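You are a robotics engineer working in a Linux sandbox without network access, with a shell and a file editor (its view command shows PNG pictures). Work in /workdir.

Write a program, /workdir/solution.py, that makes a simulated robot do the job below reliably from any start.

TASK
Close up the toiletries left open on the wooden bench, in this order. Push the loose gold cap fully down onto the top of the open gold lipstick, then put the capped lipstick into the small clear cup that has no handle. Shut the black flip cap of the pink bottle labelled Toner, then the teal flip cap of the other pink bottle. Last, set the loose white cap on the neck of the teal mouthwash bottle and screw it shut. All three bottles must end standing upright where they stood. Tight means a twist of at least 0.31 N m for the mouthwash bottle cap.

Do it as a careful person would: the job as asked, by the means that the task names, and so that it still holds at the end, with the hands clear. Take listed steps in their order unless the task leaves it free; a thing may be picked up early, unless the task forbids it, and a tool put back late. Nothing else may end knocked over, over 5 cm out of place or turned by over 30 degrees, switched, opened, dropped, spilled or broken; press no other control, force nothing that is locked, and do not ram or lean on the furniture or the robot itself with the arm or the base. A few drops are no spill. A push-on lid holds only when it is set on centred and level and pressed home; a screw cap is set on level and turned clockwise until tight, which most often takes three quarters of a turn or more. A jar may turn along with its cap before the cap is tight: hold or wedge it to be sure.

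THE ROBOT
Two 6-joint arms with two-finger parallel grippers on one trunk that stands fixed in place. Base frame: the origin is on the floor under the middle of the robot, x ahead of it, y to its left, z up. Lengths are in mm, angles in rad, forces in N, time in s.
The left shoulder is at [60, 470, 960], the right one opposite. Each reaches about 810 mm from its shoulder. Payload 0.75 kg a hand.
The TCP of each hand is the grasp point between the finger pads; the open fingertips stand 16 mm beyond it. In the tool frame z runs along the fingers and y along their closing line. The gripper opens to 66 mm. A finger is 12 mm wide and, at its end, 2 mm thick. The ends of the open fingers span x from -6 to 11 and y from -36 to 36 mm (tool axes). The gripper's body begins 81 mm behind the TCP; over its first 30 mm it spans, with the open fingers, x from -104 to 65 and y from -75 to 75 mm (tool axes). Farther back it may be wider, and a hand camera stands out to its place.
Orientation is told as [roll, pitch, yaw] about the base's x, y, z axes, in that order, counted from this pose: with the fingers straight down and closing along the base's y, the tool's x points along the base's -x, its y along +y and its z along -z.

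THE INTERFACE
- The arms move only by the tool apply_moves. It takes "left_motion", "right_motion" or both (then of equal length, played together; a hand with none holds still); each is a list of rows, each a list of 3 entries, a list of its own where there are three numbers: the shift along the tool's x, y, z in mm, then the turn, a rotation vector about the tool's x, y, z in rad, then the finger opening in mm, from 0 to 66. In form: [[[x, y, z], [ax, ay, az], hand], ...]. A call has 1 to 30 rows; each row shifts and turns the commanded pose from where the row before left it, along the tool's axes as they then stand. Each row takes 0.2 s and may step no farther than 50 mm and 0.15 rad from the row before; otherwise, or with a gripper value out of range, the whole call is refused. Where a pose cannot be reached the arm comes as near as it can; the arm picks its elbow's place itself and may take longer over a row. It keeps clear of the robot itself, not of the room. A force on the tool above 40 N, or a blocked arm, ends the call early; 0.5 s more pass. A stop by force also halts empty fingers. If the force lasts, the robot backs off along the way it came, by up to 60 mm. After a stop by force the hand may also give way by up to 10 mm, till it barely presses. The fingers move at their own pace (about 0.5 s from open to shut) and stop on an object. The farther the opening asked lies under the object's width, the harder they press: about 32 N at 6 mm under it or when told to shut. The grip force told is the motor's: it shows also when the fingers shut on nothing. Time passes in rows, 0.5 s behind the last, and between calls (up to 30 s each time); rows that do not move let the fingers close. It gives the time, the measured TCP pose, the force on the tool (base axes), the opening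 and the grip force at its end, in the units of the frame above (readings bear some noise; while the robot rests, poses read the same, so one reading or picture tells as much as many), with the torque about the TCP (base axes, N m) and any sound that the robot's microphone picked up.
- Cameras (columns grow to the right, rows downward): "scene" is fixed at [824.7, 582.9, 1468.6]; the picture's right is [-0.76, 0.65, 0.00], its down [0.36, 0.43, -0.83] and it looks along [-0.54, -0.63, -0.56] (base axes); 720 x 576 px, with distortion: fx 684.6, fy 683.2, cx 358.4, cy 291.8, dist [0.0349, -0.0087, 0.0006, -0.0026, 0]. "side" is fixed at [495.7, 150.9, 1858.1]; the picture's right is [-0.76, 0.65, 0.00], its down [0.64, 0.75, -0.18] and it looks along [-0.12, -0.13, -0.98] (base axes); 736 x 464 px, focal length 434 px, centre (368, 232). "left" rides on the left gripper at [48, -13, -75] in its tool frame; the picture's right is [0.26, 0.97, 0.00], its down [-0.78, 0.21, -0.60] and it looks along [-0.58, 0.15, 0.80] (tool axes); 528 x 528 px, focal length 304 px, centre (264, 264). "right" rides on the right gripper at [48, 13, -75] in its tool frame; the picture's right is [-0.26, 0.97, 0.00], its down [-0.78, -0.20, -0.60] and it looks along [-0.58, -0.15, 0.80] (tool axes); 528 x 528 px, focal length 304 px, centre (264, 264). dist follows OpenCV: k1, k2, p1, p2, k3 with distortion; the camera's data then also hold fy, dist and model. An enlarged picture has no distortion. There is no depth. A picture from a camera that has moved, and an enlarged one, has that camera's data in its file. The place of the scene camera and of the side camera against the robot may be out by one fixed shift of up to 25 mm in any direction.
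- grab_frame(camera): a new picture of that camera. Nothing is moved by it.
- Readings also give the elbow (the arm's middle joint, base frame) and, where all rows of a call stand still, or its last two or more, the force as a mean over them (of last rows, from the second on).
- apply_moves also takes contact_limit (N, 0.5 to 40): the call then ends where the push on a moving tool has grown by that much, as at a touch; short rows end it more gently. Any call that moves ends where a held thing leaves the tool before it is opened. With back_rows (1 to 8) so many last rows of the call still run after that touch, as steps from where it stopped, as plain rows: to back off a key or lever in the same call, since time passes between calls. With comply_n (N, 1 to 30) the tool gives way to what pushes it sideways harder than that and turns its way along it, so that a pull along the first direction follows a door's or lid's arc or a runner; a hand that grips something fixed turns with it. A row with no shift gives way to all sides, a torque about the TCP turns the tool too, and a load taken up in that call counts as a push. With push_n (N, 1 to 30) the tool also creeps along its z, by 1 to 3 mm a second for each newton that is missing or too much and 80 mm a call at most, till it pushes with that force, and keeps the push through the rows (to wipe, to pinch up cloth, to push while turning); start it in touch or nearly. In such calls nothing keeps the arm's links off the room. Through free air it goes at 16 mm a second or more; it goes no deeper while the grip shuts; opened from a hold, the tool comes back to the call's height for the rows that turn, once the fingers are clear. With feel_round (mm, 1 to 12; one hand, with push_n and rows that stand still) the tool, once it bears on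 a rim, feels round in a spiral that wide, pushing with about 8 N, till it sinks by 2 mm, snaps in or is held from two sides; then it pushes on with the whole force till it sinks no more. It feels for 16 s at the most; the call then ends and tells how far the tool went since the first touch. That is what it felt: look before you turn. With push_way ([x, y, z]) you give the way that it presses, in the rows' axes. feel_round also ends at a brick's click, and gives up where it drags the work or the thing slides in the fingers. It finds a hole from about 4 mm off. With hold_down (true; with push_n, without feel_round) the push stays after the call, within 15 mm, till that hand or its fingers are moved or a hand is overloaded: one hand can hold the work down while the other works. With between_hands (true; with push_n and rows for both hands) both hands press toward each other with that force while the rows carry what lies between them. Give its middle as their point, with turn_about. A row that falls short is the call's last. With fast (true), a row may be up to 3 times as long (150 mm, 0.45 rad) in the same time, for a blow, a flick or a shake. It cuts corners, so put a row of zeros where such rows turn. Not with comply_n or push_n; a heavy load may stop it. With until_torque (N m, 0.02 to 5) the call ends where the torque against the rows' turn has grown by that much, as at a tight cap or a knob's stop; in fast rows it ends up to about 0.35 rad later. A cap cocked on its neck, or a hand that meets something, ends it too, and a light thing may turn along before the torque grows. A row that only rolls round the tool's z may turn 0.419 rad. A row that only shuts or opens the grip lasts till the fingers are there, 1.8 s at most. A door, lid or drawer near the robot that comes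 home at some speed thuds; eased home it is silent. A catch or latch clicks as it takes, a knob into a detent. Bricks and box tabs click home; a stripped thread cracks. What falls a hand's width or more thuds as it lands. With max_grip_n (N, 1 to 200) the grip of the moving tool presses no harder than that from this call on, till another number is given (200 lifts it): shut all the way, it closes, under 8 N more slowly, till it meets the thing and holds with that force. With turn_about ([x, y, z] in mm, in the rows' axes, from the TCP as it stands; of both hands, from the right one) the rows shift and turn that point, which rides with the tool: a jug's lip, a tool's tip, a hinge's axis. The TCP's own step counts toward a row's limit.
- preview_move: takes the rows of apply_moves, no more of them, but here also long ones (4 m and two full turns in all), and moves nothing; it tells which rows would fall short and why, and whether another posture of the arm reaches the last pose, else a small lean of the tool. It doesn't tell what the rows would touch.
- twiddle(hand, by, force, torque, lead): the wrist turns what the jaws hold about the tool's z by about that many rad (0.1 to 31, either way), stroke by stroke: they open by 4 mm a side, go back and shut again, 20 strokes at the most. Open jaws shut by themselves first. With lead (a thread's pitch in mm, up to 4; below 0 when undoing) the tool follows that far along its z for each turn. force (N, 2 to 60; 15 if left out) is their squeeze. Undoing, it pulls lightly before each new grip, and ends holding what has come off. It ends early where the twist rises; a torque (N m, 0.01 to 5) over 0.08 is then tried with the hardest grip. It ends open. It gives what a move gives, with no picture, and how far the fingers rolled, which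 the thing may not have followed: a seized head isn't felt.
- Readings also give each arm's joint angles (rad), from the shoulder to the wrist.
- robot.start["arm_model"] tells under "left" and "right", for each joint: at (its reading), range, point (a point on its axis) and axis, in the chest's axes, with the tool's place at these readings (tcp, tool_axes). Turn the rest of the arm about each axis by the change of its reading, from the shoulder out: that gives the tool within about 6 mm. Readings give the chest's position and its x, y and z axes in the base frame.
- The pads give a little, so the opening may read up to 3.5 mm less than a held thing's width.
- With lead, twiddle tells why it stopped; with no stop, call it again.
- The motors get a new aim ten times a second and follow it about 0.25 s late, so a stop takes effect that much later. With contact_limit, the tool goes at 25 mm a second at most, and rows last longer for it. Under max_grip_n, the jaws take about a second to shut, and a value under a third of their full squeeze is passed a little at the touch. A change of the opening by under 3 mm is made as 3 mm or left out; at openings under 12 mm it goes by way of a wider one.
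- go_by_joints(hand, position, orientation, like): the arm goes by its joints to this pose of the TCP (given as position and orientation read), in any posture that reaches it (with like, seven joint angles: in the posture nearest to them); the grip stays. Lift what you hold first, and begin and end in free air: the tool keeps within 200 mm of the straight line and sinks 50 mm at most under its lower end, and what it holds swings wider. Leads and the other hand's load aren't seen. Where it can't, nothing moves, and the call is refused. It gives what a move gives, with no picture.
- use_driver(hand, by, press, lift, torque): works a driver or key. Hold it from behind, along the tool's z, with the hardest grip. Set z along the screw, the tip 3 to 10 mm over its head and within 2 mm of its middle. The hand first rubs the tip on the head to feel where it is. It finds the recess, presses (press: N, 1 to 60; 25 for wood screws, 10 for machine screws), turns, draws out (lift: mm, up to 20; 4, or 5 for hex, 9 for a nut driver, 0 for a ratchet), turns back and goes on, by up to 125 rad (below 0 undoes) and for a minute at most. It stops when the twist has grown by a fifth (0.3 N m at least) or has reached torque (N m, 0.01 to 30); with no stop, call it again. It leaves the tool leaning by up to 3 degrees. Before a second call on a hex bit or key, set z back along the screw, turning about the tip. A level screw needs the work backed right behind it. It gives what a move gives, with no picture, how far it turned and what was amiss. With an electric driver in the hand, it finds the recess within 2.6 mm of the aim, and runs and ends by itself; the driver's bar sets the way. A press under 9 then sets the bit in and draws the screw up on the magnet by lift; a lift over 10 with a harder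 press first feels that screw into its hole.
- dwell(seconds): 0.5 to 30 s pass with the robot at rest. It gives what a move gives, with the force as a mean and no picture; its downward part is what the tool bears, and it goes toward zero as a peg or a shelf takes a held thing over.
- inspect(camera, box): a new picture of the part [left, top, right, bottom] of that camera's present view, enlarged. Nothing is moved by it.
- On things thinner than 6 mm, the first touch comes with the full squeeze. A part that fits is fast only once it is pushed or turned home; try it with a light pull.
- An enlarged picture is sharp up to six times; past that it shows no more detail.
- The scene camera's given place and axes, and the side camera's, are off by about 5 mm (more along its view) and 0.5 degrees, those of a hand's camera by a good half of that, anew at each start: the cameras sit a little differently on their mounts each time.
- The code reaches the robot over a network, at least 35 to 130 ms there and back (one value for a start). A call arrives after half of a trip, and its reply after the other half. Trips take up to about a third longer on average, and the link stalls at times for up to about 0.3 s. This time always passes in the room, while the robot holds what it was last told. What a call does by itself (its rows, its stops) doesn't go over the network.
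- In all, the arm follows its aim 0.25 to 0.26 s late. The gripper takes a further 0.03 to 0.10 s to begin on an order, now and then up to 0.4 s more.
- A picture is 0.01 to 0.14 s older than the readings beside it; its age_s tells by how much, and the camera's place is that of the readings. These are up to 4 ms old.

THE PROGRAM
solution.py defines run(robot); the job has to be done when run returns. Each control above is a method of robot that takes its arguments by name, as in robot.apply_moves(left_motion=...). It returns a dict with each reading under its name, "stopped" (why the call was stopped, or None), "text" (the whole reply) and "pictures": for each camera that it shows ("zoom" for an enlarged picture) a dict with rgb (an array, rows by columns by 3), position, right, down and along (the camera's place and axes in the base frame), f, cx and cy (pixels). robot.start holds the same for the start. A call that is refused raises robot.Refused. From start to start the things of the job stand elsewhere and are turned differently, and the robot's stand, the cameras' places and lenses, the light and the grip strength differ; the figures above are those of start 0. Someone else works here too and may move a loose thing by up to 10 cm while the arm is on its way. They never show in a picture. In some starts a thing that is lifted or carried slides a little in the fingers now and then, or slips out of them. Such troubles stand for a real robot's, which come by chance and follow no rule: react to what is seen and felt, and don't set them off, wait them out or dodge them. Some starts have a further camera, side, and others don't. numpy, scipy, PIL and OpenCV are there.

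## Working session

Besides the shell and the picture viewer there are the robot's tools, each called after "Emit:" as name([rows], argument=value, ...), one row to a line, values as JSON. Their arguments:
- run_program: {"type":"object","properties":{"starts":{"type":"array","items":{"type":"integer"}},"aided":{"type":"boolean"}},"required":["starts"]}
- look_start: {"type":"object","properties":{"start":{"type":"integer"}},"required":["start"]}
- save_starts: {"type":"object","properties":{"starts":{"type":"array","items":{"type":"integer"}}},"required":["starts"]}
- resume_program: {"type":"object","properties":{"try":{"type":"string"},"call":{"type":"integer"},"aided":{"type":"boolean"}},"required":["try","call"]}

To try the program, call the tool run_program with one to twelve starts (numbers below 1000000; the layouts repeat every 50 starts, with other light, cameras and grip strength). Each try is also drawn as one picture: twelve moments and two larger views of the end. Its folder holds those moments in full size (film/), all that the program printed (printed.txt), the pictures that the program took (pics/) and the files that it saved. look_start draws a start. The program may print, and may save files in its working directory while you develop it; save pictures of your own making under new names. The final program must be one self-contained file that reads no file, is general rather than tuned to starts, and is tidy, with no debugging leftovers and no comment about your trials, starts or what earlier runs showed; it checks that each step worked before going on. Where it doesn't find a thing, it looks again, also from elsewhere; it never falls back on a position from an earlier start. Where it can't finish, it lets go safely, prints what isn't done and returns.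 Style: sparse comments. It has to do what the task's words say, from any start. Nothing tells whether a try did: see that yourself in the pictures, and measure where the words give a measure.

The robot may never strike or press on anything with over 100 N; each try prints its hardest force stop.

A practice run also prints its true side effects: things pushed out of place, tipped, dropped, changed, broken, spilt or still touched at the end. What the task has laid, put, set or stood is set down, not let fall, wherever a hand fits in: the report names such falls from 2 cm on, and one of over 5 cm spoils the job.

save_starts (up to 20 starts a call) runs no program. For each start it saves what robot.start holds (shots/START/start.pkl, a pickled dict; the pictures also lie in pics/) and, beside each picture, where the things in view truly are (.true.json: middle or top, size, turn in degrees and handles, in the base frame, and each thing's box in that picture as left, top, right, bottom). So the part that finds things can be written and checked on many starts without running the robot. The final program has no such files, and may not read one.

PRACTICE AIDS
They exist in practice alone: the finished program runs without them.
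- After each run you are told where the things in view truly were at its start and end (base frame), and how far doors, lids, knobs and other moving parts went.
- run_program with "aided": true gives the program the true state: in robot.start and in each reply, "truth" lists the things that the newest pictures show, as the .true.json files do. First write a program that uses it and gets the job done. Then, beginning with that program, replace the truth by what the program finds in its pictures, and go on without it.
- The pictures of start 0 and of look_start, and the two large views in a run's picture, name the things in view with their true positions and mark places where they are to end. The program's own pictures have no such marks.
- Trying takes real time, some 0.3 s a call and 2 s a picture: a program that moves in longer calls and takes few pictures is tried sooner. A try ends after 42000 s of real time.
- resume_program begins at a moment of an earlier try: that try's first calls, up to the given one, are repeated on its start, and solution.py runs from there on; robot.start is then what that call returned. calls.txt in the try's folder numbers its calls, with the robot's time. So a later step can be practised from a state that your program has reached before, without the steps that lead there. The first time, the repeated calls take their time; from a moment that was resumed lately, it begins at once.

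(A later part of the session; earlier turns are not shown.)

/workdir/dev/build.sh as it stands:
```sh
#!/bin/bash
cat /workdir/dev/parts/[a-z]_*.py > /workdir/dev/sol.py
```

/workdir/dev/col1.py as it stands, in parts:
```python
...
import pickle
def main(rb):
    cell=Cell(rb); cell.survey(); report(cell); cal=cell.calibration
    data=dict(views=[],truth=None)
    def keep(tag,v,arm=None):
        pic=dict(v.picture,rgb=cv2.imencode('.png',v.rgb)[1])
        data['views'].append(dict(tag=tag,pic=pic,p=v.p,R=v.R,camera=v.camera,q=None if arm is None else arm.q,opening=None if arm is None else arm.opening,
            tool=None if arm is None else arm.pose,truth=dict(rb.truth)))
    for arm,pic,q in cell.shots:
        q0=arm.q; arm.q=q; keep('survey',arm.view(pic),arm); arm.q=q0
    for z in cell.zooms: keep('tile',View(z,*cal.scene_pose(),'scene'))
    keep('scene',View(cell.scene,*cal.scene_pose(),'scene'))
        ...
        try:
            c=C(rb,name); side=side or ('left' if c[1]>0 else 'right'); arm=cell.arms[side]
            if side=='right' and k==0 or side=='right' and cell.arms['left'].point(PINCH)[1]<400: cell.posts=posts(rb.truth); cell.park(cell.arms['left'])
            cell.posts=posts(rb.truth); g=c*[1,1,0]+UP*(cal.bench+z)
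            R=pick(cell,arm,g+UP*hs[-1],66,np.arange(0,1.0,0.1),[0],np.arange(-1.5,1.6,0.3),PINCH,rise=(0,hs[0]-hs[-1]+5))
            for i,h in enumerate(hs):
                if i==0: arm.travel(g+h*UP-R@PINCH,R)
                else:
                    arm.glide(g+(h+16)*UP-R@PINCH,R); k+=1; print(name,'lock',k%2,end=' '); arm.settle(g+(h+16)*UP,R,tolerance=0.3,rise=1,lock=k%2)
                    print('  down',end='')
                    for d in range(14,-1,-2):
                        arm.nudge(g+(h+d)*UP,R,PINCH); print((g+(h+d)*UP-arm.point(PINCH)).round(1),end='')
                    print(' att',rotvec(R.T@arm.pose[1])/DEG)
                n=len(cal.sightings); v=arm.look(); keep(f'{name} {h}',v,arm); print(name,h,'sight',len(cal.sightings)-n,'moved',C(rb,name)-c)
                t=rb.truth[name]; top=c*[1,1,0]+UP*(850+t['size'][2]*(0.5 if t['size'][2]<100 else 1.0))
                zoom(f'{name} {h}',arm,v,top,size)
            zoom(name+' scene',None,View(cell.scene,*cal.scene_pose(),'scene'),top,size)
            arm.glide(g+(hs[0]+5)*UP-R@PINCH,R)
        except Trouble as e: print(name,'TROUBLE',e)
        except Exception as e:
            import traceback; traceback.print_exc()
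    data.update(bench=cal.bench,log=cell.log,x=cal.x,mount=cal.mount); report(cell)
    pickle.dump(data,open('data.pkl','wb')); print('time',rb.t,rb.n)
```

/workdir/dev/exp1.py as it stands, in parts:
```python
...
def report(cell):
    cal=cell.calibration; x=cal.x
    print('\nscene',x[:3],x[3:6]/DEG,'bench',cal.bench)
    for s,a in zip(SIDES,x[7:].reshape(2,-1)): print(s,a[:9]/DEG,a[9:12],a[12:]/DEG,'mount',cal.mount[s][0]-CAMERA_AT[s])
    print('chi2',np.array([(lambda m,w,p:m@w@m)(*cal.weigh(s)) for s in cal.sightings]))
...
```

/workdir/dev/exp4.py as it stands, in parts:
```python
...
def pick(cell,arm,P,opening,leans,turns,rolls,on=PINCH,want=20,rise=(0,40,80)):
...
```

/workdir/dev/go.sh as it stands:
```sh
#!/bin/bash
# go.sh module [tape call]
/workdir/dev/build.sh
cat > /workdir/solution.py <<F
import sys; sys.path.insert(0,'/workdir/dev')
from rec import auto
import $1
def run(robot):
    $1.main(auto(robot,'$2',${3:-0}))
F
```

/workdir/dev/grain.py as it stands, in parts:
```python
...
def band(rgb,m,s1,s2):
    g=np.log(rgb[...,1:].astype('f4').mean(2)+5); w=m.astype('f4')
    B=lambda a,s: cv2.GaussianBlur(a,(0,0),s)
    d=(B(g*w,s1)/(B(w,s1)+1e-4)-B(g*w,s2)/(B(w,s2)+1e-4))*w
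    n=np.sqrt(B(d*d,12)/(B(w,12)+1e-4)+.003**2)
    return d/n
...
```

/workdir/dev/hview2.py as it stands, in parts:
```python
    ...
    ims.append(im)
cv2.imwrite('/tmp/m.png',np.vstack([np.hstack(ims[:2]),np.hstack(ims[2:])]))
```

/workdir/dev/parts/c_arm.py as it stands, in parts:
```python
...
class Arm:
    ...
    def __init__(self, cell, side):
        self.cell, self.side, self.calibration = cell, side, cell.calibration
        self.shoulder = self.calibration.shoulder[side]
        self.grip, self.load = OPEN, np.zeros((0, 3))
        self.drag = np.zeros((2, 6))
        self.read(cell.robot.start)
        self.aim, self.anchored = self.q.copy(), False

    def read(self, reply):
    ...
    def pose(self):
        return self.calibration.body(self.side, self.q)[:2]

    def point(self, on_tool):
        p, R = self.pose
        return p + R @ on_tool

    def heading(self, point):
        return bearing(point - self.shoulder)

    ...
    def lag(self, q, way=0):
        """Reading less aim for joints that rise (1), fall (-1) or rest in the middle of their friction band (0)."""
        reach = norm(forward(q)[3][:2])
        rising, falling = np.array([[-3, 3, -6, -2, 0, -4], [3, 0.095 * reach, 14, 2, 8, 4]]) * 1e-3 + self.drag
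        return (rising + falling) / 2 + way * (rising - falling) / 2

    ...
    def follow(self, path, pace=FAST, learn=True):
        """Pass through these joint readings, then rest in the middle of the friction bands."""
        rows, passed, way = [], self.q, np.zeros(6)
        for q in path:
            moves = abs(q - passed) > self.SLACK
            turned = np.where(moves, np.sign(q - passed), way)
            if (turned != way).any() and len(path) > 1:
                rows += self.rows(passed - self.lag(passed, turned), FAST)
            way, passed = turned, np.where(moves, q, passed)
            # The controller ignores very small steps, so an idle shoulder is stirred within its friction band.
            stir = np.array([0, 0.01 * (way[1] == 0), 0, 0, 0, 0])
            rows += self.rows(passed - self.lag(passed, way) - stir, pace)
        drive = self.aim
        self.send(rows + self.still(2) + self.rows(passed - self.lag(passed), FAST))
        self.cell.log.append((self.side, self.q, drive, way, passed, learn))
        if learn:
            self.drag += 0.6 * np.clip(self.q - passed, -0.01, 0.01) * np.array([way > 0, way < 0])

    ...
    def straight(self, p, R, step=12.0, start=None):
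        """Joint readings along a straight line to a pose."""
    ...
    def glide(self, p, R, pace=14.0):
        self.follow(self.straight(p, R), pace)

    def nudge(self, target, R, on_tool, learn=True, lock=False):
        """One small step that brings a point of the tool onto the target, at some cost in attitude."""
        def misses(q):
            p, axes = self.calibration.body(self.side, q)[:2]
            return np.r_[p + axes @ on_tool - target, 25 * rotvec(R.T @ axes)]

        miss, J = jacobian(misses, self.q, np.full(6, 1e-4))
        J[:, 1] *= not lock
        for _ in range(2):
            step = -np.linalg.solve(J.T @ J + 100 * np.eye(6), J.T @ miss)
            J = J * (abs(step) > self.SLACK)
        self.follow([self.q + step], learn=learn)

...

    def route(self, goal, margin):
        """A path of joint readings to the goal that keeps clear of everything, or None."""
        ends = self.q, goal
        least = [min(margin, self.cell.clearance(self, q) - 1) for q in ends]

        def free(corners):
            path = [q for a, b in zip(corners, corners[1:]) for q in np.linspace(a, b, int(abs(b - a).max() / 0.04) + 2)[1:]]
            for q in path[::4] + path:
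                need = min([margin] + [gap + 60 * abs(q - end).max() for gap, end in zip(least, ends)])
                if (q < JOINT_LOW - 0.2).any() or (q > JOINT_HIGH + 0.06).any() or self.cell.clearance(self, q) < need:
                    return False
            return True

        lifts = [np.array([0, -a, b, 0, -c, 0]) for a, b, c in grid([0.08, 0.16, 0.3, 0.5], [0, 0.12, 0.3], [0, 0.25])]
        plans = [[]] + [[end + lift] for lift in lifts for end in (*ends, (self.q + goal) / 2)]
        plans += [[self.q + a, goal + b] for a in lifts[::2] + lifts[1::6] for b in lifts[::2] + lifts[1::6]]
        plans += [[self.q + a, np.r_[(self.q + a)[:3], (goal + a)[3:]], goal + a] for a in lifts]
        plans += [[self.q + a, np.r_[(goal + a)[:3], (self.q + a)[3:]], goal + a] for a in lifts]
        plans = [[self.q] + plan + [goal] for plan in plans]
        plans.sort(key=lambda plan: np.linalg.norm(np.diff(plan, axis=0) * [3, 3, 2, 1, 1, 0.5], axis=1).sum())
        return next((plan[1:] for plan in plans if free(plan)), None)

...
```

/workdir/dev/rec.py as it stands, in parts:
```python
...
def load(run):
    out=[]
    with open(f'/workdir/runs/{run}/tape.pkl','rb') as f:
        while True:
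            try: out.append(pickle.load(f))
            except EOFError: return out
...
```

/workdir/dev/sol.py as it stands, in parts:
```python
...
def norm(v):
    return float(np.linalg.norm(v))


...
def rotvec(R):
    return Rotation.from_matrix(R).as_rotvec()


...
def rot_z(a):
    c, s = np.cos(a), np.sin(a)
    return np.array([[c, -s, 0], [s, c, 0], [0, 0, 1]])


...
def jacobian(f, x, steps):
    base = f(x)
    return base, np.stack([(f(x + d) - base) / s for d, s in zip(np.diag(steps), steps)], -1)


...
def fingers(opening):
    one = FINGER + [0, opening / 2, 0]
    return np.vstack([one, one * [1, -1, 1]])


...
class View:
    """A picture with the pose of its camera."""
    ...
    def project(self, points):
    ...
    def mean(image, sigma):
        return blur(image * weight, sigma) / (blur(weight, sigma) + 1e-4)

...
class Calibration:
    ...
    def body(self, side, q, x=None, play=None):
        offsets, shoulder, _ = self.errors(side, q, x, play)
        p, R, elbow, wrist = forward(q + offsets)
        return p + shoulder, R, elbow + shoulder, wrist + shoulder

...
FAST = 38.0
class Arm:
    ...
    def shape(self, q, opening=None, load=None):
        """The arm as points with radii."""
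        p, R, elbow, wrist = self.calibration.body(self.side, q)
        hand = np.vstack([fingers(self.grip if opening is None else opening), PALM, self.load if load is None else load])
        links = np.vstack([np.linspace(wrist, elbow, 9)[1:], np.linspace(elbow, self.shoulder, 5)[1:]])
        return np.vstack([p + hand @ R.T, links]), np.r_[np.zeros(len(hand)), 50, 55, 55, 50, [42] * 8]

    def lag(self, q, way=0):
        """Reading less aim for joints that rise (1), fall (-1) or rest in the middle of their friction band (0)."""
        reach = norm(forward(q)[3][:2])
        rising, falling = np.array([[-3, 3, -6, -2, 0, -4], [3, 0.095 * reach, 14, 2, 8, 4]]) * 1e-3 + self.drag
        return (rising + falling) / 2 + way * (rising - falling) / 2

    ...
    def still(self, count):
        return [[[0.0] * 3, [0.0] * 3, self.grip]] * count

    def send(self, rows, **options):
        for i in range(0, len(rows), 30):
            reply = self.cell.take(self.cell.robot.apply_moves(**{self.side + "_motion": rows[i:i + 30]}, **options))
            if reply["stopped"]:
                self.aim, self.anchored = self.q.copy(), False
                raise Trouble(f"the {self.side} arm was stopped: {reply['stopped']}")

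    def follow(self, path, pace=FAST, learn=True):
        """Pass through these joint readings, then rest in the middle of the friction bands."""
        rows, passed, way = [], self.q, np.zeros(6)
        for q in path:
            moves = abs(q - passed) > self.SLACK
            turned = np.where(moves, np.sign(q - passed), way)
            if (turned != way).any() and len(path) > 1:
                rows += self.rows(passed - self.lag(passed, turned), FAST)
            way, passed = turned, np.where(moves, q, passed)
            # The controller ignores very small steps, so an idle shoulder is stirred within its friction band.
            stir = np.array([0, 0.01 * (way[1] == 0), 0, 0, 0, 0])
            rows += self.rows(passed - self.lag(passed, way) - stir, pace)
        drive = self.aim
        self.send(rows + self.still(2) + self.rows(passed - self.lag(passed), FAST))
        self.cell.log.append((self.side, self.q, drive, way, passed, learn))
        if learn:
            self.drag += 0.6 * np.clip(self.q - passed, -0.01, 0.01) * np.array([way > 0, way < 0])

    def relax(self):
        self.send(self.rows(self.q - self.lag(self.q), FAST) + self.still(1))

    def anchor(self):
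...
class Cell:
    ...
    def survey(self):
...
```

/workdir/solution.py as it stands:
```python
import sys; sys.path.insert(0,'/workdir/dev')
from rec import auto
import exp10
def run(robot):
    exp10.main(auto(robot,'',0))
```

```bash
cd /workdir/dev; python - <<'E'
s=open('parts/c_arm.py').read()
s=s.replace("np.array([[-3, 3, -6, -2, 0, -4], [3, 0.095 * reach, 14, 2, 8, 4]])","np.array([[-2.2, 5, 0, -3, -1, -3], [1, 0.088 * reach, 12, 3.5, 3, 1.5]])")
s=s.replace("stir = np.array([0, 0.01 * (way[1] == 0), 0, 0, 0, 0])","stir = self.stir * (way[1] == 0)")
s=s.replace("        self.drag = np.zeros((2, 6))\n","        self.drag = np.zeros((2, 6))\n        self.stir = np.array([0, 0.01, 0, 0, 0, 0])\n")
s=s.replace("0.6 * np.clip(self.q - passed","0.35 * np.clip(self.q - passed")
a=s.index('    def nudge('); b=s.index('    def route(')
s=s[:a]+'''    def slopes(self, on_tool):
        """Where a point of the tool is, and how each joint moves it."""
        def place(q):
            p, R = self.calibration.body(self.side, q)[:2]
            return p + R @ on_tool

        return jacobian(place, self.q, np.full(6, 1e-4))

    def settle(self, target, R, on_tool=PINCH, tolerance=0.8, rise=1.5, tries=10):
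        """Bring a point of the tool onto the target; the last bit is left to the waist and the wrist."""
        for _ in range(tries):
            at, J = self.slopes(on_tool)
            miss = target - at
            print(miss.round(1), end="")
            if abs(miss[2]) > rise or norm(miss) > 3 or norm(rotvec(R.T @ self.pose[1])) > 1.2 * DEG:
                self.follow(self.straight(target - R @ on_tool, R)[-1:], 6)
            elif norm(miss[:2]) > tolerance:
                step = np.zeros(6)
                step[[0, 4]] = np.linalg.lstsq(J[:2, [0, 4]], miss[:2], rcond=0.1)[0]
                self.follow([self.q + step])
            else:
                return True
        return False

'''+s[b:]
open('parts/c_arm.py','w').write(s)
s=open('col1.py').read()
a=s.index("                    arm.glide(g+(h+16)"); b=s.index("                n=len(cal.sightings)")
s=s[:a]+'''                    arm.glide(g+(h+4)*UP-R@PINCH,R); k+=1; arm.settle(g+(h+4)*UP,R); print()
                    for nm,stir in (('s10',[0,10,0,0,0,0]),('mix',[0,7,3,0,1,0]),('no',[0]*6)):
                        arm.stir=np.array(stir)*1e-3; errs=[]
                        for it in range(5):
                            at,J=arm.slopes(PINCH); tg=(g+np.r_[np.random.randn(2)*0.5,0]); step=np.zeros(6); step[[0,4]]=np.linalg.lstsq(J[:2,[0,4]],(tg-at)[:2],rcond=0.1)[0]
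                            arm.follow([arm.q+step]); errs.append(rot_z(arm.heading(g)).T@(arm.point(PINCH)-at-J@step))
                        print('  ',name[:12],nm,'rms',np.sqrt(np.mean(np.square(errs),0)).round(2),end='')
                    arm.stir=np.array([0,10,0,0,0,0])*1e-3
                    at,J=arm.slopes(PINCH); step=np.zeros(6); step[1]=-4/J[2,1]; arm.follow([arm.q+step],4); print(' drop',(rot_z(arm.heading(g)).T@(arm.point(PINCH)-at-J@step)).round(1))
'''+s[b:]
s=s.replace("cell.survey(); report(cell);","cell.survey(); print();").replace("print(name,h,'sight',len(cal.sightings)-n,'moved',C(rb,name)-c)","\n                if len(cal.sightings)==n or norm(C(rb,name)-c)>0: print(name,h,'sight',len(cal.sightings)-n,'moved',C(rb,name)-c)").replace("R=pick(","R=quiet(pick)(")
s=s.replace("def main(rb):","""def quiet(f):
    import io,contextlib
    def g(*a,**k):
        with contextlib.redirect_stdout(io.StringIO()): return f(*a,**k)
    return g
def main(rb):""").replace("keep(f'{name} {h}',v,arm); \n","keep(f'{name} {h}',v,arm)\n").replace("; report(cell)\n","\n")
open('col1.py','w').write(s)
E
./go.sh col1; python -c "import col1"
```

```text
(no output)
```

Emit:
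run_program(starts=[2,4,7], aided=true)

```text
start 2: the program ran to its end; ended at 260 s after 161 calls; force stops 0; side effects: none; picture: runs/020_start2/film.png
truly, at the start (base frame, mm): lipstick middle [366.0, 93.0, 884.0], turned 58.0 degrees; rinsing cup middle [536.0, 259.0, 898.0], turned -135.0 degrees; toner bottle lid middle [613.0, -20.0, 1009.0], turned to 100.0 degrees (shut 0.0, open 150.0); cleanser bottle lid middle [546.0, -250.0, 1016.0], turned to 100.0 degrees (shut 0.0, open 150.0); mouthwash bottle middle [515.0, -47.0, 934.0], turned 21.0 degrees; mouthwash bottle cap middle [430.0, -240.0, 858.0], turned 90.0 degrees; lipstick cap middle [470.0, 170.0, 873.0], turned 90.0 degrees; cleanser bottle middle [570.0, -250.0, 924.0], turned 90.0 degrees; toner bottle middle [590.0, -20.0, 921.0], turned -90.0 degrees
truly, at the end (base frame, mm): lipstick middle [366.0, 93.0, 884.0], turned 58.0 degrees; rinsing cup middle [536.0, 259.0, 898.0], turned -135.0 degrees; toner bottle lid middle [613.0, -20.0, 1009.0], turned to 100.0 degrees (shut 0.0, open 150.0); cleanser bottle lid middle [546.0, -250.0, 1016.0], turned to 100.0 degrees (shut 0.0, open 150.0); mouthwash bottle middle [515.0, -47.0, 934.0], turned 21.0 degrees; toner bottle middle [590.0, -20.0, 921.0], turned -90.0 degrees; cleanser bottle middle [570.0, -250.0, 924.0], turned 90.0 degrees; nail buffer middle [660.0, -160.0, 861.0], turned 82.0 degrees; bath thermometer middle [635.0, 40.0, 857.0], turned -90.0 degrees; lipstick cap middle [470.0, 170.0, 873.0], turned 90.0 degrees; bath thermometer power button middle [635.0, 122.0, 865.0], slid to -0.0 (shut 0.0, open 2.0); mouthwash bottle cap middle [430.0, -240.0, 858.0], turned 90.0 degrees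; comb middle [740.0, -180.0, 852.0], turned 93.0 degrees; wax pot middle [690.0, 255.0, 890.0], turned -180.0 degrees; label printer print button middle [867.0, -5.0, 918.0], slid to -0.0 (shut 0.0, open 2.0); blusher brush middle [650.0, -390.0, 863.0], turned 95.0 degrees
truly, parts that move: toner bottle lid turns from 0 (shut) to 150 (open) degrees: 100 at the start, 100 to 100 on the way, 100 at the end; cleanser bottle lid turns from 0 (shut) to 150 (open) degrees: 100 at the start, 100 to 100 on the way, 100 at the end; bath thermometer power button slides from 0 (shut) to 2 (open) mm: -0 at the start, -0 to -0 on the way, -0 at the end; wax heater dial turns from 0 (shut) to 140 (open) degrees: 0 at the start, 0 to 0 on the way, 0 at the end; label printer print button slides from 0 (shut) to 2 (open) mm: -0 at the start, -0 to -0 on the way, -0 at the end; steriliser box start button slides from 0 (shut) to 2 (open) mm: -0 at the start, -0 to -0 on the way, -0 at the end; ultrasonic cleaner start button slides from 0 (shut) to 2 (open) mm: -0 at the start, -0 to -0 on the way, -0 at the end; brush washer power button slides from 0 (shut) to 2 (open) mm: -0 at the start, -0 to -0 on the way, -0 at the end
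True True True True True True True True True True True True True True 
[-0.1 -0.   0.7]
   lipstick cap s10 rms [0.34 0.23 0.26]   lipstick cap mix rms [0.34 0.41 0.23]   lipstick cap no rms [0.62 0.37 0.12] drop [-0.5  0.1 -0.7]
[-0.1  0.5 -1.2]
   lipstick s10 rms [0.32 0.36 0.18]   lipstick mix rms [0.28 0.21 0.36]   lipstick no rms [0.47 0.13 0.27] drop [-0.2 -0.1  0.1]
[-0.7  0.7 -2.8][ 0.  -0.2 -0.4]
   mouthwash bo s10 rms [0.35 0.15 0.32]   mouthwash bo mix rms [0.59 0.3  0.34]   mouthwash bo no rms [0.6  0.41 0.26] drop [ 0.7 -0.1  2.5]
[-0.  -1.3  3.9][-0.2  0.2  2.3][-0.4 -0.3  1. ]
   mouthwash bo s10 rms [0.38 0.56 0.6 ]   mouthwash bo mix rms [0.33 0.5  1.08]   mouthwash bo no rms [0.41 0.42 1.25] drop [-2.   0.1  0.6]
time 260.4 161

start 4: the program ran to its end; ended at 258 s after 164 calls; force stops 0; side effects: none; picture: runs/020_start4/film.png
truly, at the start (base frame, mm): lipstick middle [487.0, 49.0, 884.0], turned 28.0 degrees; rinsing cup middle [489.0, 233.0, 898.0], turned -171.0 degrees; toner bottle lid middle [563.0, -20.0, 1009.0], turned to 100.0 degrees (shut 0.0, open 150.0); cleanser bottle lid middle [496.0, -250.0, 1016.0], turned to 100.0 degrees (shut 0.0, open 150.0); mouthwash bottle middle [383.0, -30.0, 934.0], turned -140.0 degrees; mouthwash bottle cap middle [380.0, -240.0, 858.0], turned 90.0 degrees; lipstick cap middle [420.0, 170.0, 873.0], turned 90.0 degrees; cleanser bottle middle [520.0, -250.0, 924.0], turned 90.0 degrees; toner bottle middle [540.0, -20.0, 921.0], turned -90.0 degrees; bath thermometer power button middle [585.0, 122.0, 865.0], slid to -0.0 (shut 0.0, open 2.0); bath thermometer middle [585.0, 40.0, 857.0], turned -90.0 degrees; nail buffer middle [610.0, -160.0, 861.0],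 turned 82.0 degrees; blusher brush middle [600.0, -390.0, 863.0], turned 95.0 degrees
truly, at the end (base frame, mm): lipstick middle [487.0, 49.0, 884.0], turned 28.0 degrees; rinsing cup middle [489.0, 233.0, 898.0], turned -171.0 degrees; toner bottle lid middle [563.0, -20.0, 1009.0], turned to 100.0 degrees (shut 0.0, open 150.0); cleanser bottle lid middle [496.0, -250.0, 1016.0], turned to 100.0 degrees (shut 0.0, open 150.0); mouthwash bottle middle [383.0, -30.0, 934.0], turned -140.0 degrees; toner bottle middle [540.0, -20.0, 921.0], turned -90.0 degrees; lipstick cap middle [420.0, 170.0, 873.0], turned 90.0 degrees; cleanser bottle middle [520.0, -250.0, 924.0], turned 90.0 degrees; mouthwash bottle cap middle [380.0, -240.0, 858.0], turned 90.0 degrees; bath thermometer middle [585.0, 40.0, 857.0], turned -90.0 degrees; bath thermometer power button middle [585.0, 122.0, 865.0], slid to -0.0 (shut 0.0, open 2.0); nail buffer middle [610.0, -160.0, 861.0], turned 82.0 degrees; comb middle [690.0, -180.0, 852.0], turned 93.0 degrees; bangle middle [620.0, 460.0, 853.0], turned 90.0 degrees; wax pot middle [640.0, 255.0, 890.0], turned -180.0 degrees; bangle middle [620.0, 385.0, 853.0], turned 90.0 degrees
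truly, parts that move: toner bottle lid turns from 0 (shut) to 150 (open) degrees: 100 at the start, 100 to 100 on the way, 100 at the end; cleanser bottle lid turns from 0 (shut) to 150 (open) degrees: 100 at the start, 100 to 100 on the way, 100 at the end; bath thermometer power button slides from 0 (shut) to 2 (open) mm: -0 at the start, -0 to -0 on the way, -0 at the end; wax heater dial turns from 0 (shut) to 140 (open) degrees: 0 at the start, 0 to 0 on the way, 0 at the end; label printer print button slides from 0 (shut) to 2 (open) mm: -0 at the start, -0 to -0 on the way, -0 at the end; steriliser box start button slides from 0 (shut) to 2 (open) mm: -0 at the start, -0 to -0 on the way, -0 at the end; brush washer power button slides from 0 (shut) to 2 (open) mm: -0 at the start, -0 to -0 on the way, -0 at the end; steriliser box lid turns from 0 (shut) to 105 (open) degrees: -0 at the start, -0 to -0 on the way, -0 at the end
True True True True True True True True True False True True True True 
[ 0.7 -0.8  0.5][-0.3  0.   0.2]
   lipstick cap s10 rms [0.61 0.8  0.16]   lipstick cap mix rms [0.31 0.79 0.12]   lipstick cap no rms [0.45 0.38 0.27] drop [-0.  -1.   1.7]
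[0.6 0.1 4.6][-0.2 -0.3  1.3]
   lipstick s10 rms [0.91 0.41 1.68]   lipstick mix rms [0.45 0.87 1.9 ]   lipstick no rms [1.07 0.41 1.14] drop [-1.3 -0.5  0.6]
[-1.7 -0.6 -4.6][-0.5 -1.4 -1.7][-0.8  0.3 -1.1][ 0.5  0.1 -1.2]
   mouthwash bo s10 rms [0.29 0.51 0.11]   mouthwash bo mix rms [0.21 0.32 0.22]   mouthwash bo no rms [0.52 0.26 0.2 ] drop [-0.2  0.2  1.7]
[-1.5 -0.8  4.7][0.2 0.4 0. ]
   mouthwash bo s10 rms [0.44 0.66 0.91]   mouthwash bo mix rms [0.59 0.77 1.19]   mouthwash bo no rms [0.54 0.45 0.39] drop [ 0.2 -0.1 -1.6]
time 258.4 164

start 7: the program ran to its end; ended at 262 s after 162 calls; force stops 0; side effects: none; picture: runs/020_start7/film.png
truly, at the start (base frame, mm): lipstick middle [520.0, 127.0, 884.0], turned -97.0 degrees; rinsing cup middle [490.0, 329.0, 898.0], turned -34.0 degrees; toner bottle lid middle [563.0, -20.0, 1009.0], turned to 100.0 degrees (shut 0.0, open 150.0); cleanser bottle lid middle [496.0, -250.0, 1016.0], turned to 100.0 degrees (shut 0.0, open 150.0); mouthwash bottle middle [434.0, -147.0, 934.0], turned -56.0 degrees; mouthwash bottle cap middle [380.0, -240.0, 858.0], turned 90.0 degrees; lipstick cap middle [420.0, 170.0, 873.0], turned 90.0 degrees; cleanser bottle middle [520.0, -250.0, 924.0], turned 90.0 degrees; toner bottle middle [540.0, -20.0, 921.0], turned -90.0 degrees; bath thermometer power button middle [585.0, 122.0, 865.0], slid to -0.0 (shut 0.0, open 2.0); bath thermometer middle [585.0, 40.0, 857.0], turned -90.0 degrees; nail buffer middle [610.0, -160.0, 861.0], turned 82.0 degrees; blusher brush middle [600.0, -390.0, 863.0], turned 95.0 degrees
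truly, at the end (base frame, mm): lipstick middle [520.0, 127.0, 884.0], turned -97.0 degrees; rinsing cup middle [490.0, 329.0, 898.0], turned -34.0 degrees; toner bottle lid middle [563.0, -20.0, 1009.0], turned to 100.0 degrees (shut 0.0, open 150.0); cleanser bottle lid middle [496.0, -250.0, 1016.0], turned to 100.0 degrees (shut 0.0, open 150.0); mouthwash bottle middle [434.0, -147.0, 934.0], turned -56.0 degrees; cleanser bottle middle [520.0, -250.0, 924.0], turned 90.0 degrees; toner bottle middle [540.0, -20.0, 921.0], turned -90.0 degrees; mouthwash bottle cap middle [380.0, -240.0, 858.0], turned 90.0 degrees; nail buffer middle [610.0, -160.0, 861.0], turned 82.0 degrees; comb middle [690.0, -180.0, 852.0], turned 93.0 degrees; blusher brush middle [600.0, -390.0, 863.0], turned 95.0 degrees; bath thermometer middle [585.0, 40.0, 857.0], turned -90.0 degrees; bath thermometer power button middle [585.0, 122.0, 865.0], slid to -0.0 (shut 0.0, open 2.0); lipstick cap middle [420.0, 170.0, 873.0], turned 90.0 degrees; foundation brush middle [660.0, -390.0, 860.0], turned 95.0 degrees; steriliser box start button middle [785.0, -240.0, 892.0], slid to -0.0 (shut 0.0, open 2.0)
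truly, parts that move: toner bottle lid turns from 0 (shut) to 150 (open) degrees: 100 at the start, 100 to 100 on the way, 100 at the end; cleanser bottle lid turns from 0 (shut) to 150 (open) degrees: 100 at the start, 100 to 100 on the way, 100 at the end; bath thermometer power button slides from 0 (shut) to 2 (open) mm: -0 at the start, -0 to -0 on the way, -0 at the end; wax heater dial turns from 0 (shut) to 140 (open) degrees: 0 at the start, 0 to 0 on the way, 0 at the end; label printer print button slides from 0 (shut) to 2 (open) mm: -0 at the start, -0 to -0 on the way, -0 at the end; steriliser box start button slides from 0 (shut) to 2 (open) mm: -0 at the start, -0 to -0 on the way, -0 at the end; brush washer power button slides from 0 (shut) to 2 (open) mm: -0 at the start, -0 to -0 on the way, -0 at the end; ultrasonic cleaner start button slides from 0 (shut) to 2 (open) mm: -0 at the start, -0 to -0 on the way, -0 at the end
True True True True True True True True True True True True True True 
[-0.6 -0.4  0.6]
   lipstick cap s10 rms [0.86 0.57 0.39]   lipstick cap mix rms [0.53 0.5  0.43]   lipstick cap no rms [0.62 0.76 0.2 ] drop [-1.  -0.2  0.4]
[-0.5  0.6  1.6][0.8 0.2 1. ]
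   lipstick s10 rms [0.7  0.23 1.26]   lipstick mix rms [0.65 0.5  1.27]   lipstick no rms [0.91 0.59 0.54] drop [-1.  -0.4 -2. ]
[-1.1  0.4 -1.3][ 0.  -1.3 -1.4][-0.6 -0.7 -1.8][ 0.2 -0.4  0.4]
   mouthwash bo s10 rms [0.35 0.42 0.31]   mouthwash bo mix rms [0.97 0.52 0.26]   mouthwash bo no rms [0.3  0.35 0.21] drop [-0.3 -0.1  1.4]
[-0.5 -0.6 -0.6]
   mouthwash bo s10 rms [0.72 0.37 0.21]   mouthwash bo mix rms [0.23 0.31 1.03]   mouthwash bo no rms [0.45 0.48 0.62] drop [ 0.2  0.7 -1.5]
time 262.0 162
```

```bash
cd /workdir/dev; python - <<'E'
s=open('parts/c_arm.py').read()
a=s.index('    def follow('); b=s.index('    def relax(')
s=s[:a]+'''    def follow(self, path, pace=FAST, learn=True):
        """Pass through these joint readings, then rest in the middle of the friction bands."""
        rows, passed, way, idle = [], self.q, np.zeros(6), self.aim

        def aim(q, edge):
            return np.where(way == 0, idle, q - self.lag(q, way * edge))

        for q in path:
            moves = abs(q - passed) > self.SLACK
            turns = moves & (np.sign(q - passed) != way)
            way = np.where(moves, np.sign(q - passed), way)
            if turns.any() and len(path) > 1:
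                rows += self.rows(aim(passed, 1), FAST)
            passed = np.where(moves, q, passed)
            # The controller ignores very small steps, so an idle shoulder is stirred within its friction band.
            rows += self.rows(aim(passed, 1) - np.array([0, 7, 3, 0, 1, 0]) * 1e-3 * (way[1] == 0), pace)
        self.send(rows + self.still(2) + self.rows(aim(passed, 0), FAST))
        if learn:
            self.drag += 0.4 * np.clip(self.q - passed, -0.01, 0.01) * np.array([way > 0, way < 0])

'''+s[b:]
s=s.replace("        self.stir = np.array([0, 0.01, 0, 0, 0, 0])\n","").replace('            print(miss.round(1), end="")\n','')
open('parts/c_arm.py','w').write(s)
E
cat > ds.py <<'E'
from sol import *
import pickle,glob
np.set_printoptions(precision=2,suppress=True,linewidth=200)
def runs(): return sorted(f.split('/')[-2] for f in glob.glob('/workdir/runs/*/data.pkl'))
def get(run):
    D=pickle.load(open(f'/workdir/runs/{run}/data.pkl','rb')); out=[]
    for d in D['views']:
        v=View(dict(d['pic'],rgb=cv2.imdecode(d['pic']['rgb'],1)),d['p'],d['R'],d['camera']); v.tag=d['tag']; v.truth=d['truth']; v.tool=d['tool']
        if d['tool'] is not None:
            p,R=d['tool']
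            for half in np.split(p+fingers(d['opening'])@R.T,2):
                ahead=half[(half-v.p)@v.R[:,2]>8]; cv2.fillConvexPoly(v.hidden,cv2.convexHull(v.project(ahead).astype(np.int32)),1.0)
        out.append(v)
    return D['bench'],out
def mont(ims,n,H,labels=None,out='/tmp/m.png'):
    ims=[cv2.resize(im,(int(im.shape[1]*H/im.shape[0]),H),interpolation=cv2.INTER_AREA) for im in ims]
    for im,l in zip(ims,labels or []): cv2.putText(im,l,(3,13),0,0.42,(255,255,0),1)
    W=max(i.shape[1] for i in ims); ims=[np.pad(i,((0,0),(0,W-i.shape[1]),(0,0))) for i in ims]
    while len(ims)%n: ims.append(ims[0]*0)
    cv2.imwrite(out,np.vstack([np.hstack(ims[i:i+n]) for i in range(0,len(ims),n)])[...,::-1])
E
./build.sh; python -c "
from ds import *
b,V=get('020_start4'); S=[v for v in V if v.tag in('survey','scene')]; mont([cv2.resize(v.rgb,(528,528)) for v in S],5,330)
print([(v.tag,v.rgb.shape[0],round(v.f)) for v in V if v.tag not in ('survey','tile')])"
```

```text
[('scene', 576, 621), ('lipstick cap 75', 528, 304), ('lipstick cap 75 zoom', 528, 1034), ('lipstick cap 25', 528, 304), ('lipstick cap 25 zoom', 528, 756), ('lipstick cap scene zoom', 579, 4072), ('lipstick 40', 528, 304), ('lipstick 40 zoom', 528, 927), ('lipstick 0', 528, 304), ('lipstick 0 zoom', 528, 709), ('lipstick scene zoom', 579, 4083), ('rinsing cup 30', 528, 304), ('rinsing cup 30 zoom', 528, 782), ('rinsing cup scene zoom', 579, 3624), ('toner bottle 60', 528, 304), ('toner bottle 60 zoom', 528, 742), ('toner bottle scene zoom', 579, 4038), ('cleanser bottle 60', 528, 304), ('cleanser bottle 60 zoom', 528, 848), ('cleanser bottle scene zoom', 579, 3462), ('mouthwash bottle cap 80', 528, 304), ('mouthwash bottle cap 80 zoom', 528, 1121), ('mouthwash bottle cap 25', 528, 304), ('mouthwash bottle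 cap 25 zoom', 528, 844), ('mouthwash bottle cap scene zoom', 579, 4118), ('mouthwash bottle 50', 528, 304), ('mouthwash bottle 50 zoom', 528, 896), ('mouthwash bottle 0', 528, 304), ('mouthwash bottle 0 zoom', 528, 685), ('mouthwash bottle scene zoom', 579, 4076)]
```

View /tmp/m.png

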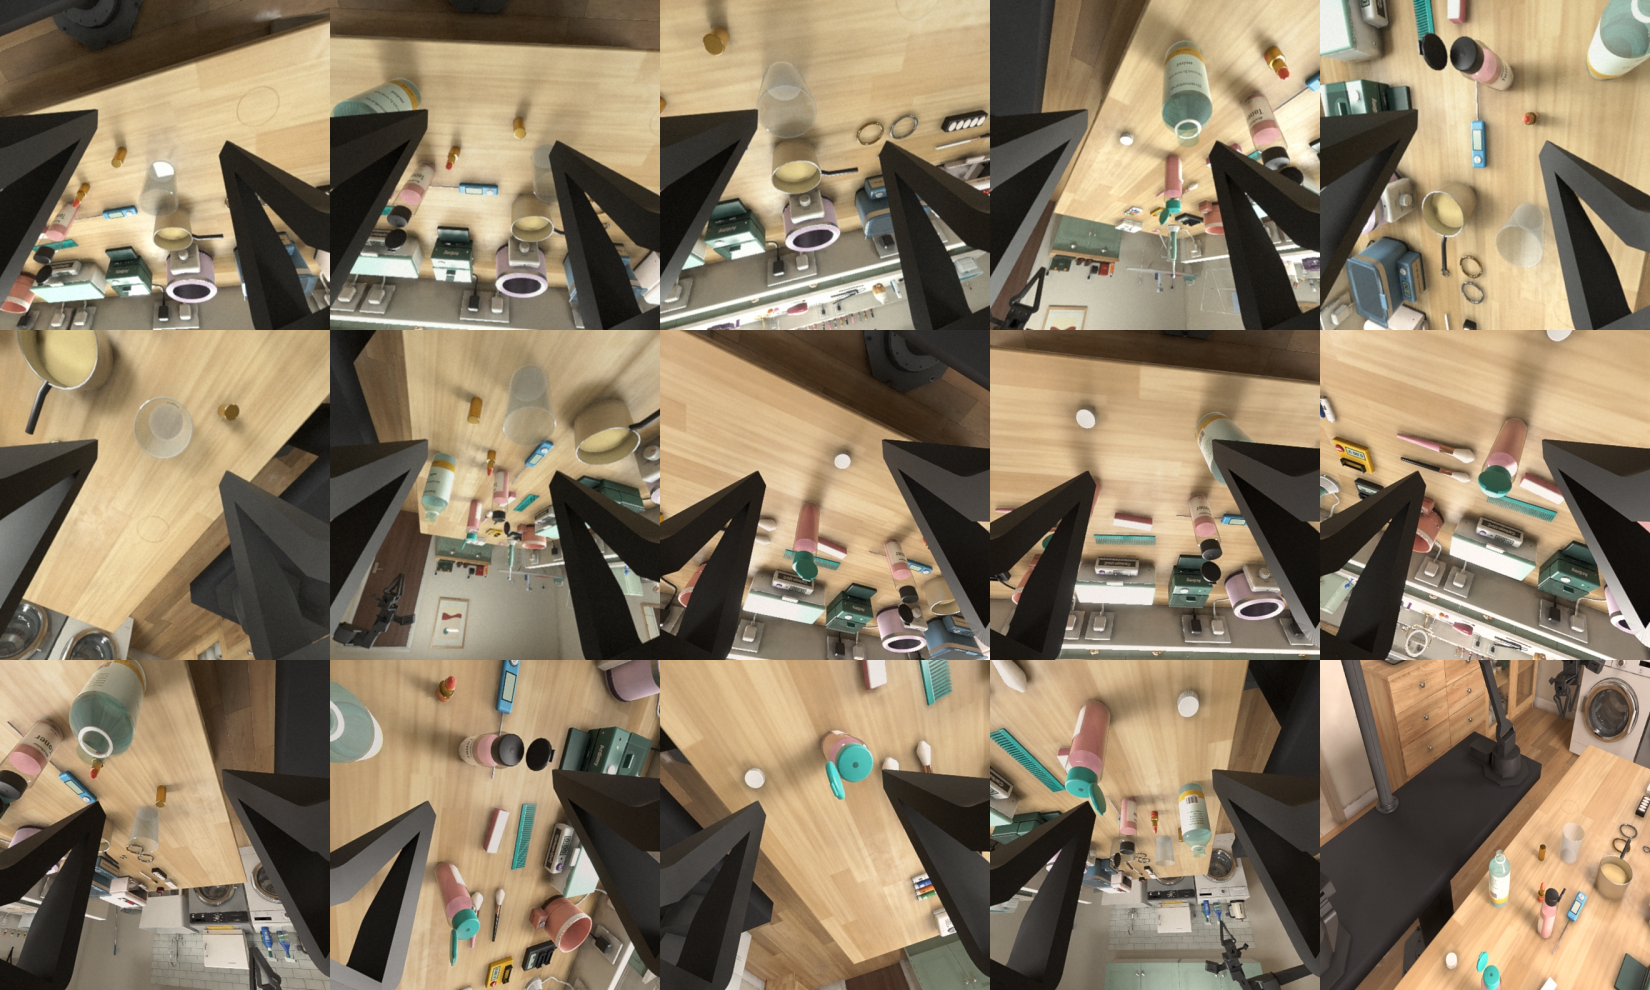

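```bash
cd /workdir/dev; python -c "
from ds import *
ims=[];L=[]
for r in ('020_start4','018_start3','020_start7'):
  b,V=get(r); S=[v for v in V if 'zoom' in v.tag and v.tag.startswith('lipstick')]; ims+=[v.rgb for v in S]; L+=[v.tag for v in S]
mont(ims,6,290,L)"
```

```text
(no output)
```

View /tmp/m.png

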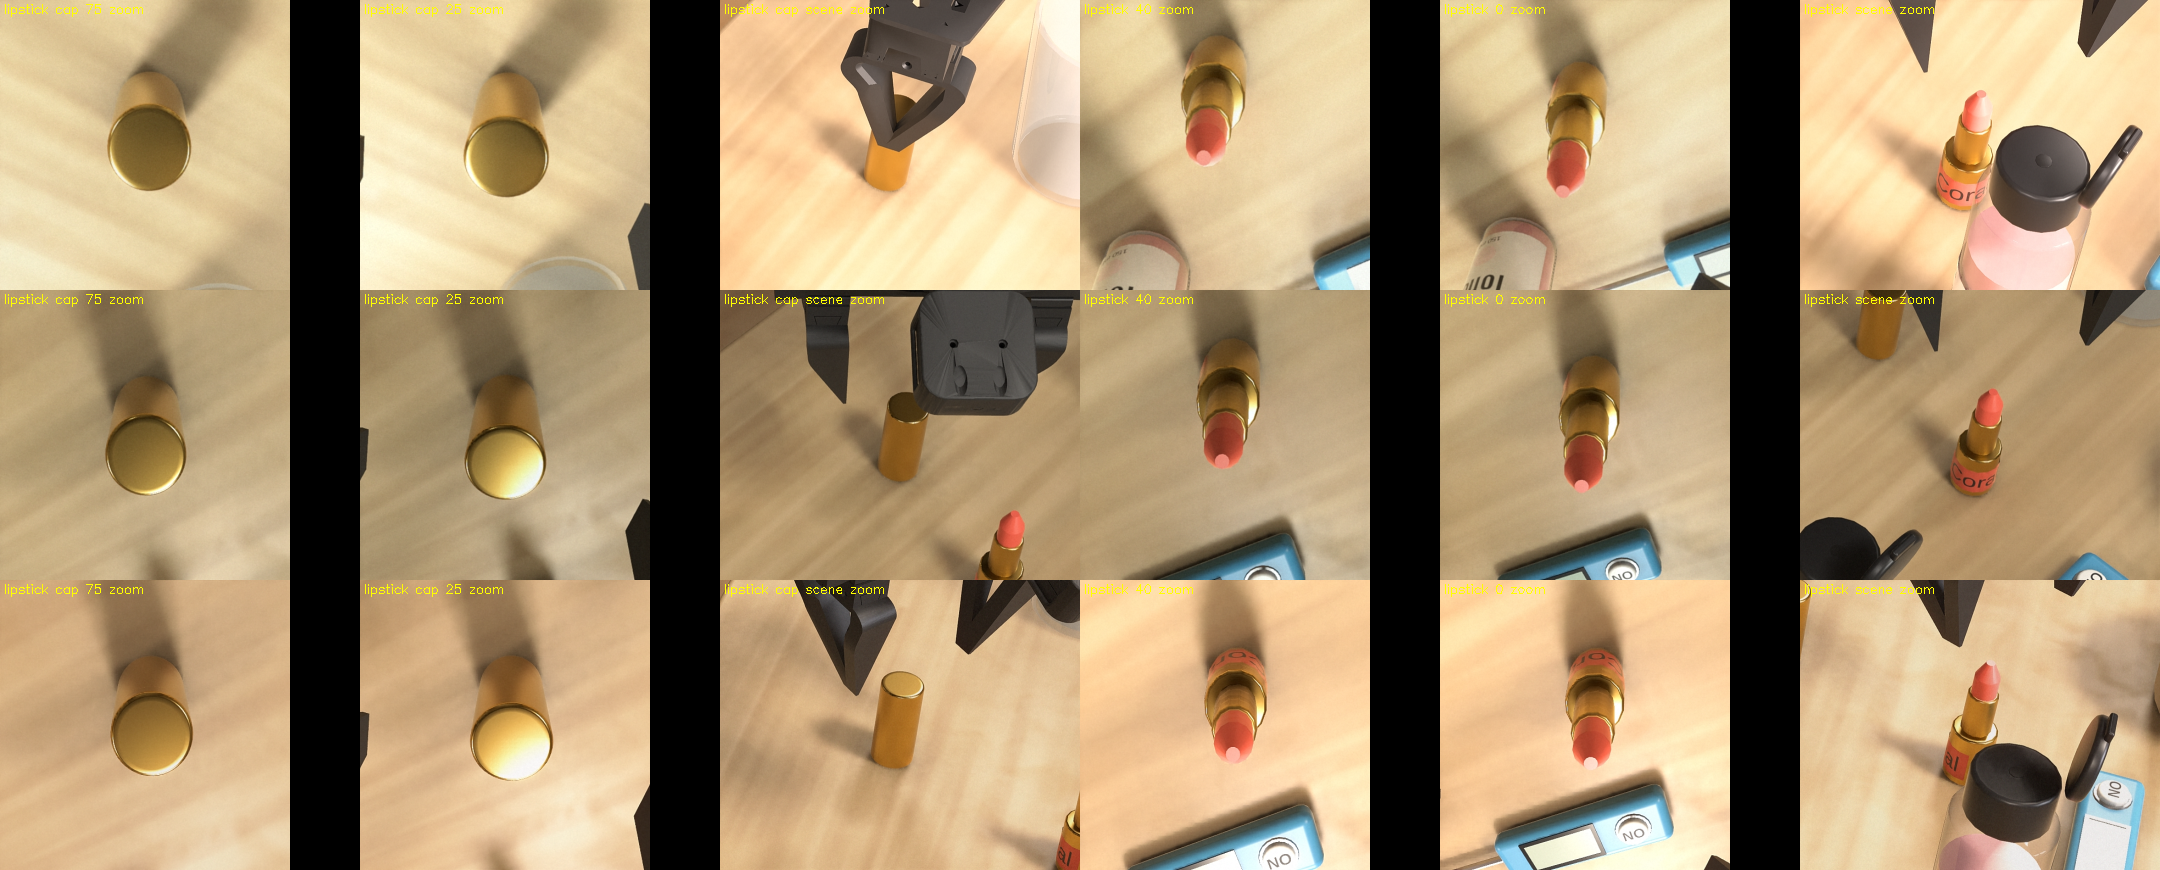

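```bash
cd /workdir/dev; python -c "
from ds import *
ims=[];L=[]
for r in ('020_start4','018_start3'):
  b,V=get(r); S=[v for v in V if 'zoom' in v.tag and not v.tag.startswith('lipstick')]; ims+=[v.rgb for v in S]; L+=[v.tag for v in S]
mont(ims,6,290,L,out='/tmp/m2.png')"
```

```text
(no output)
```

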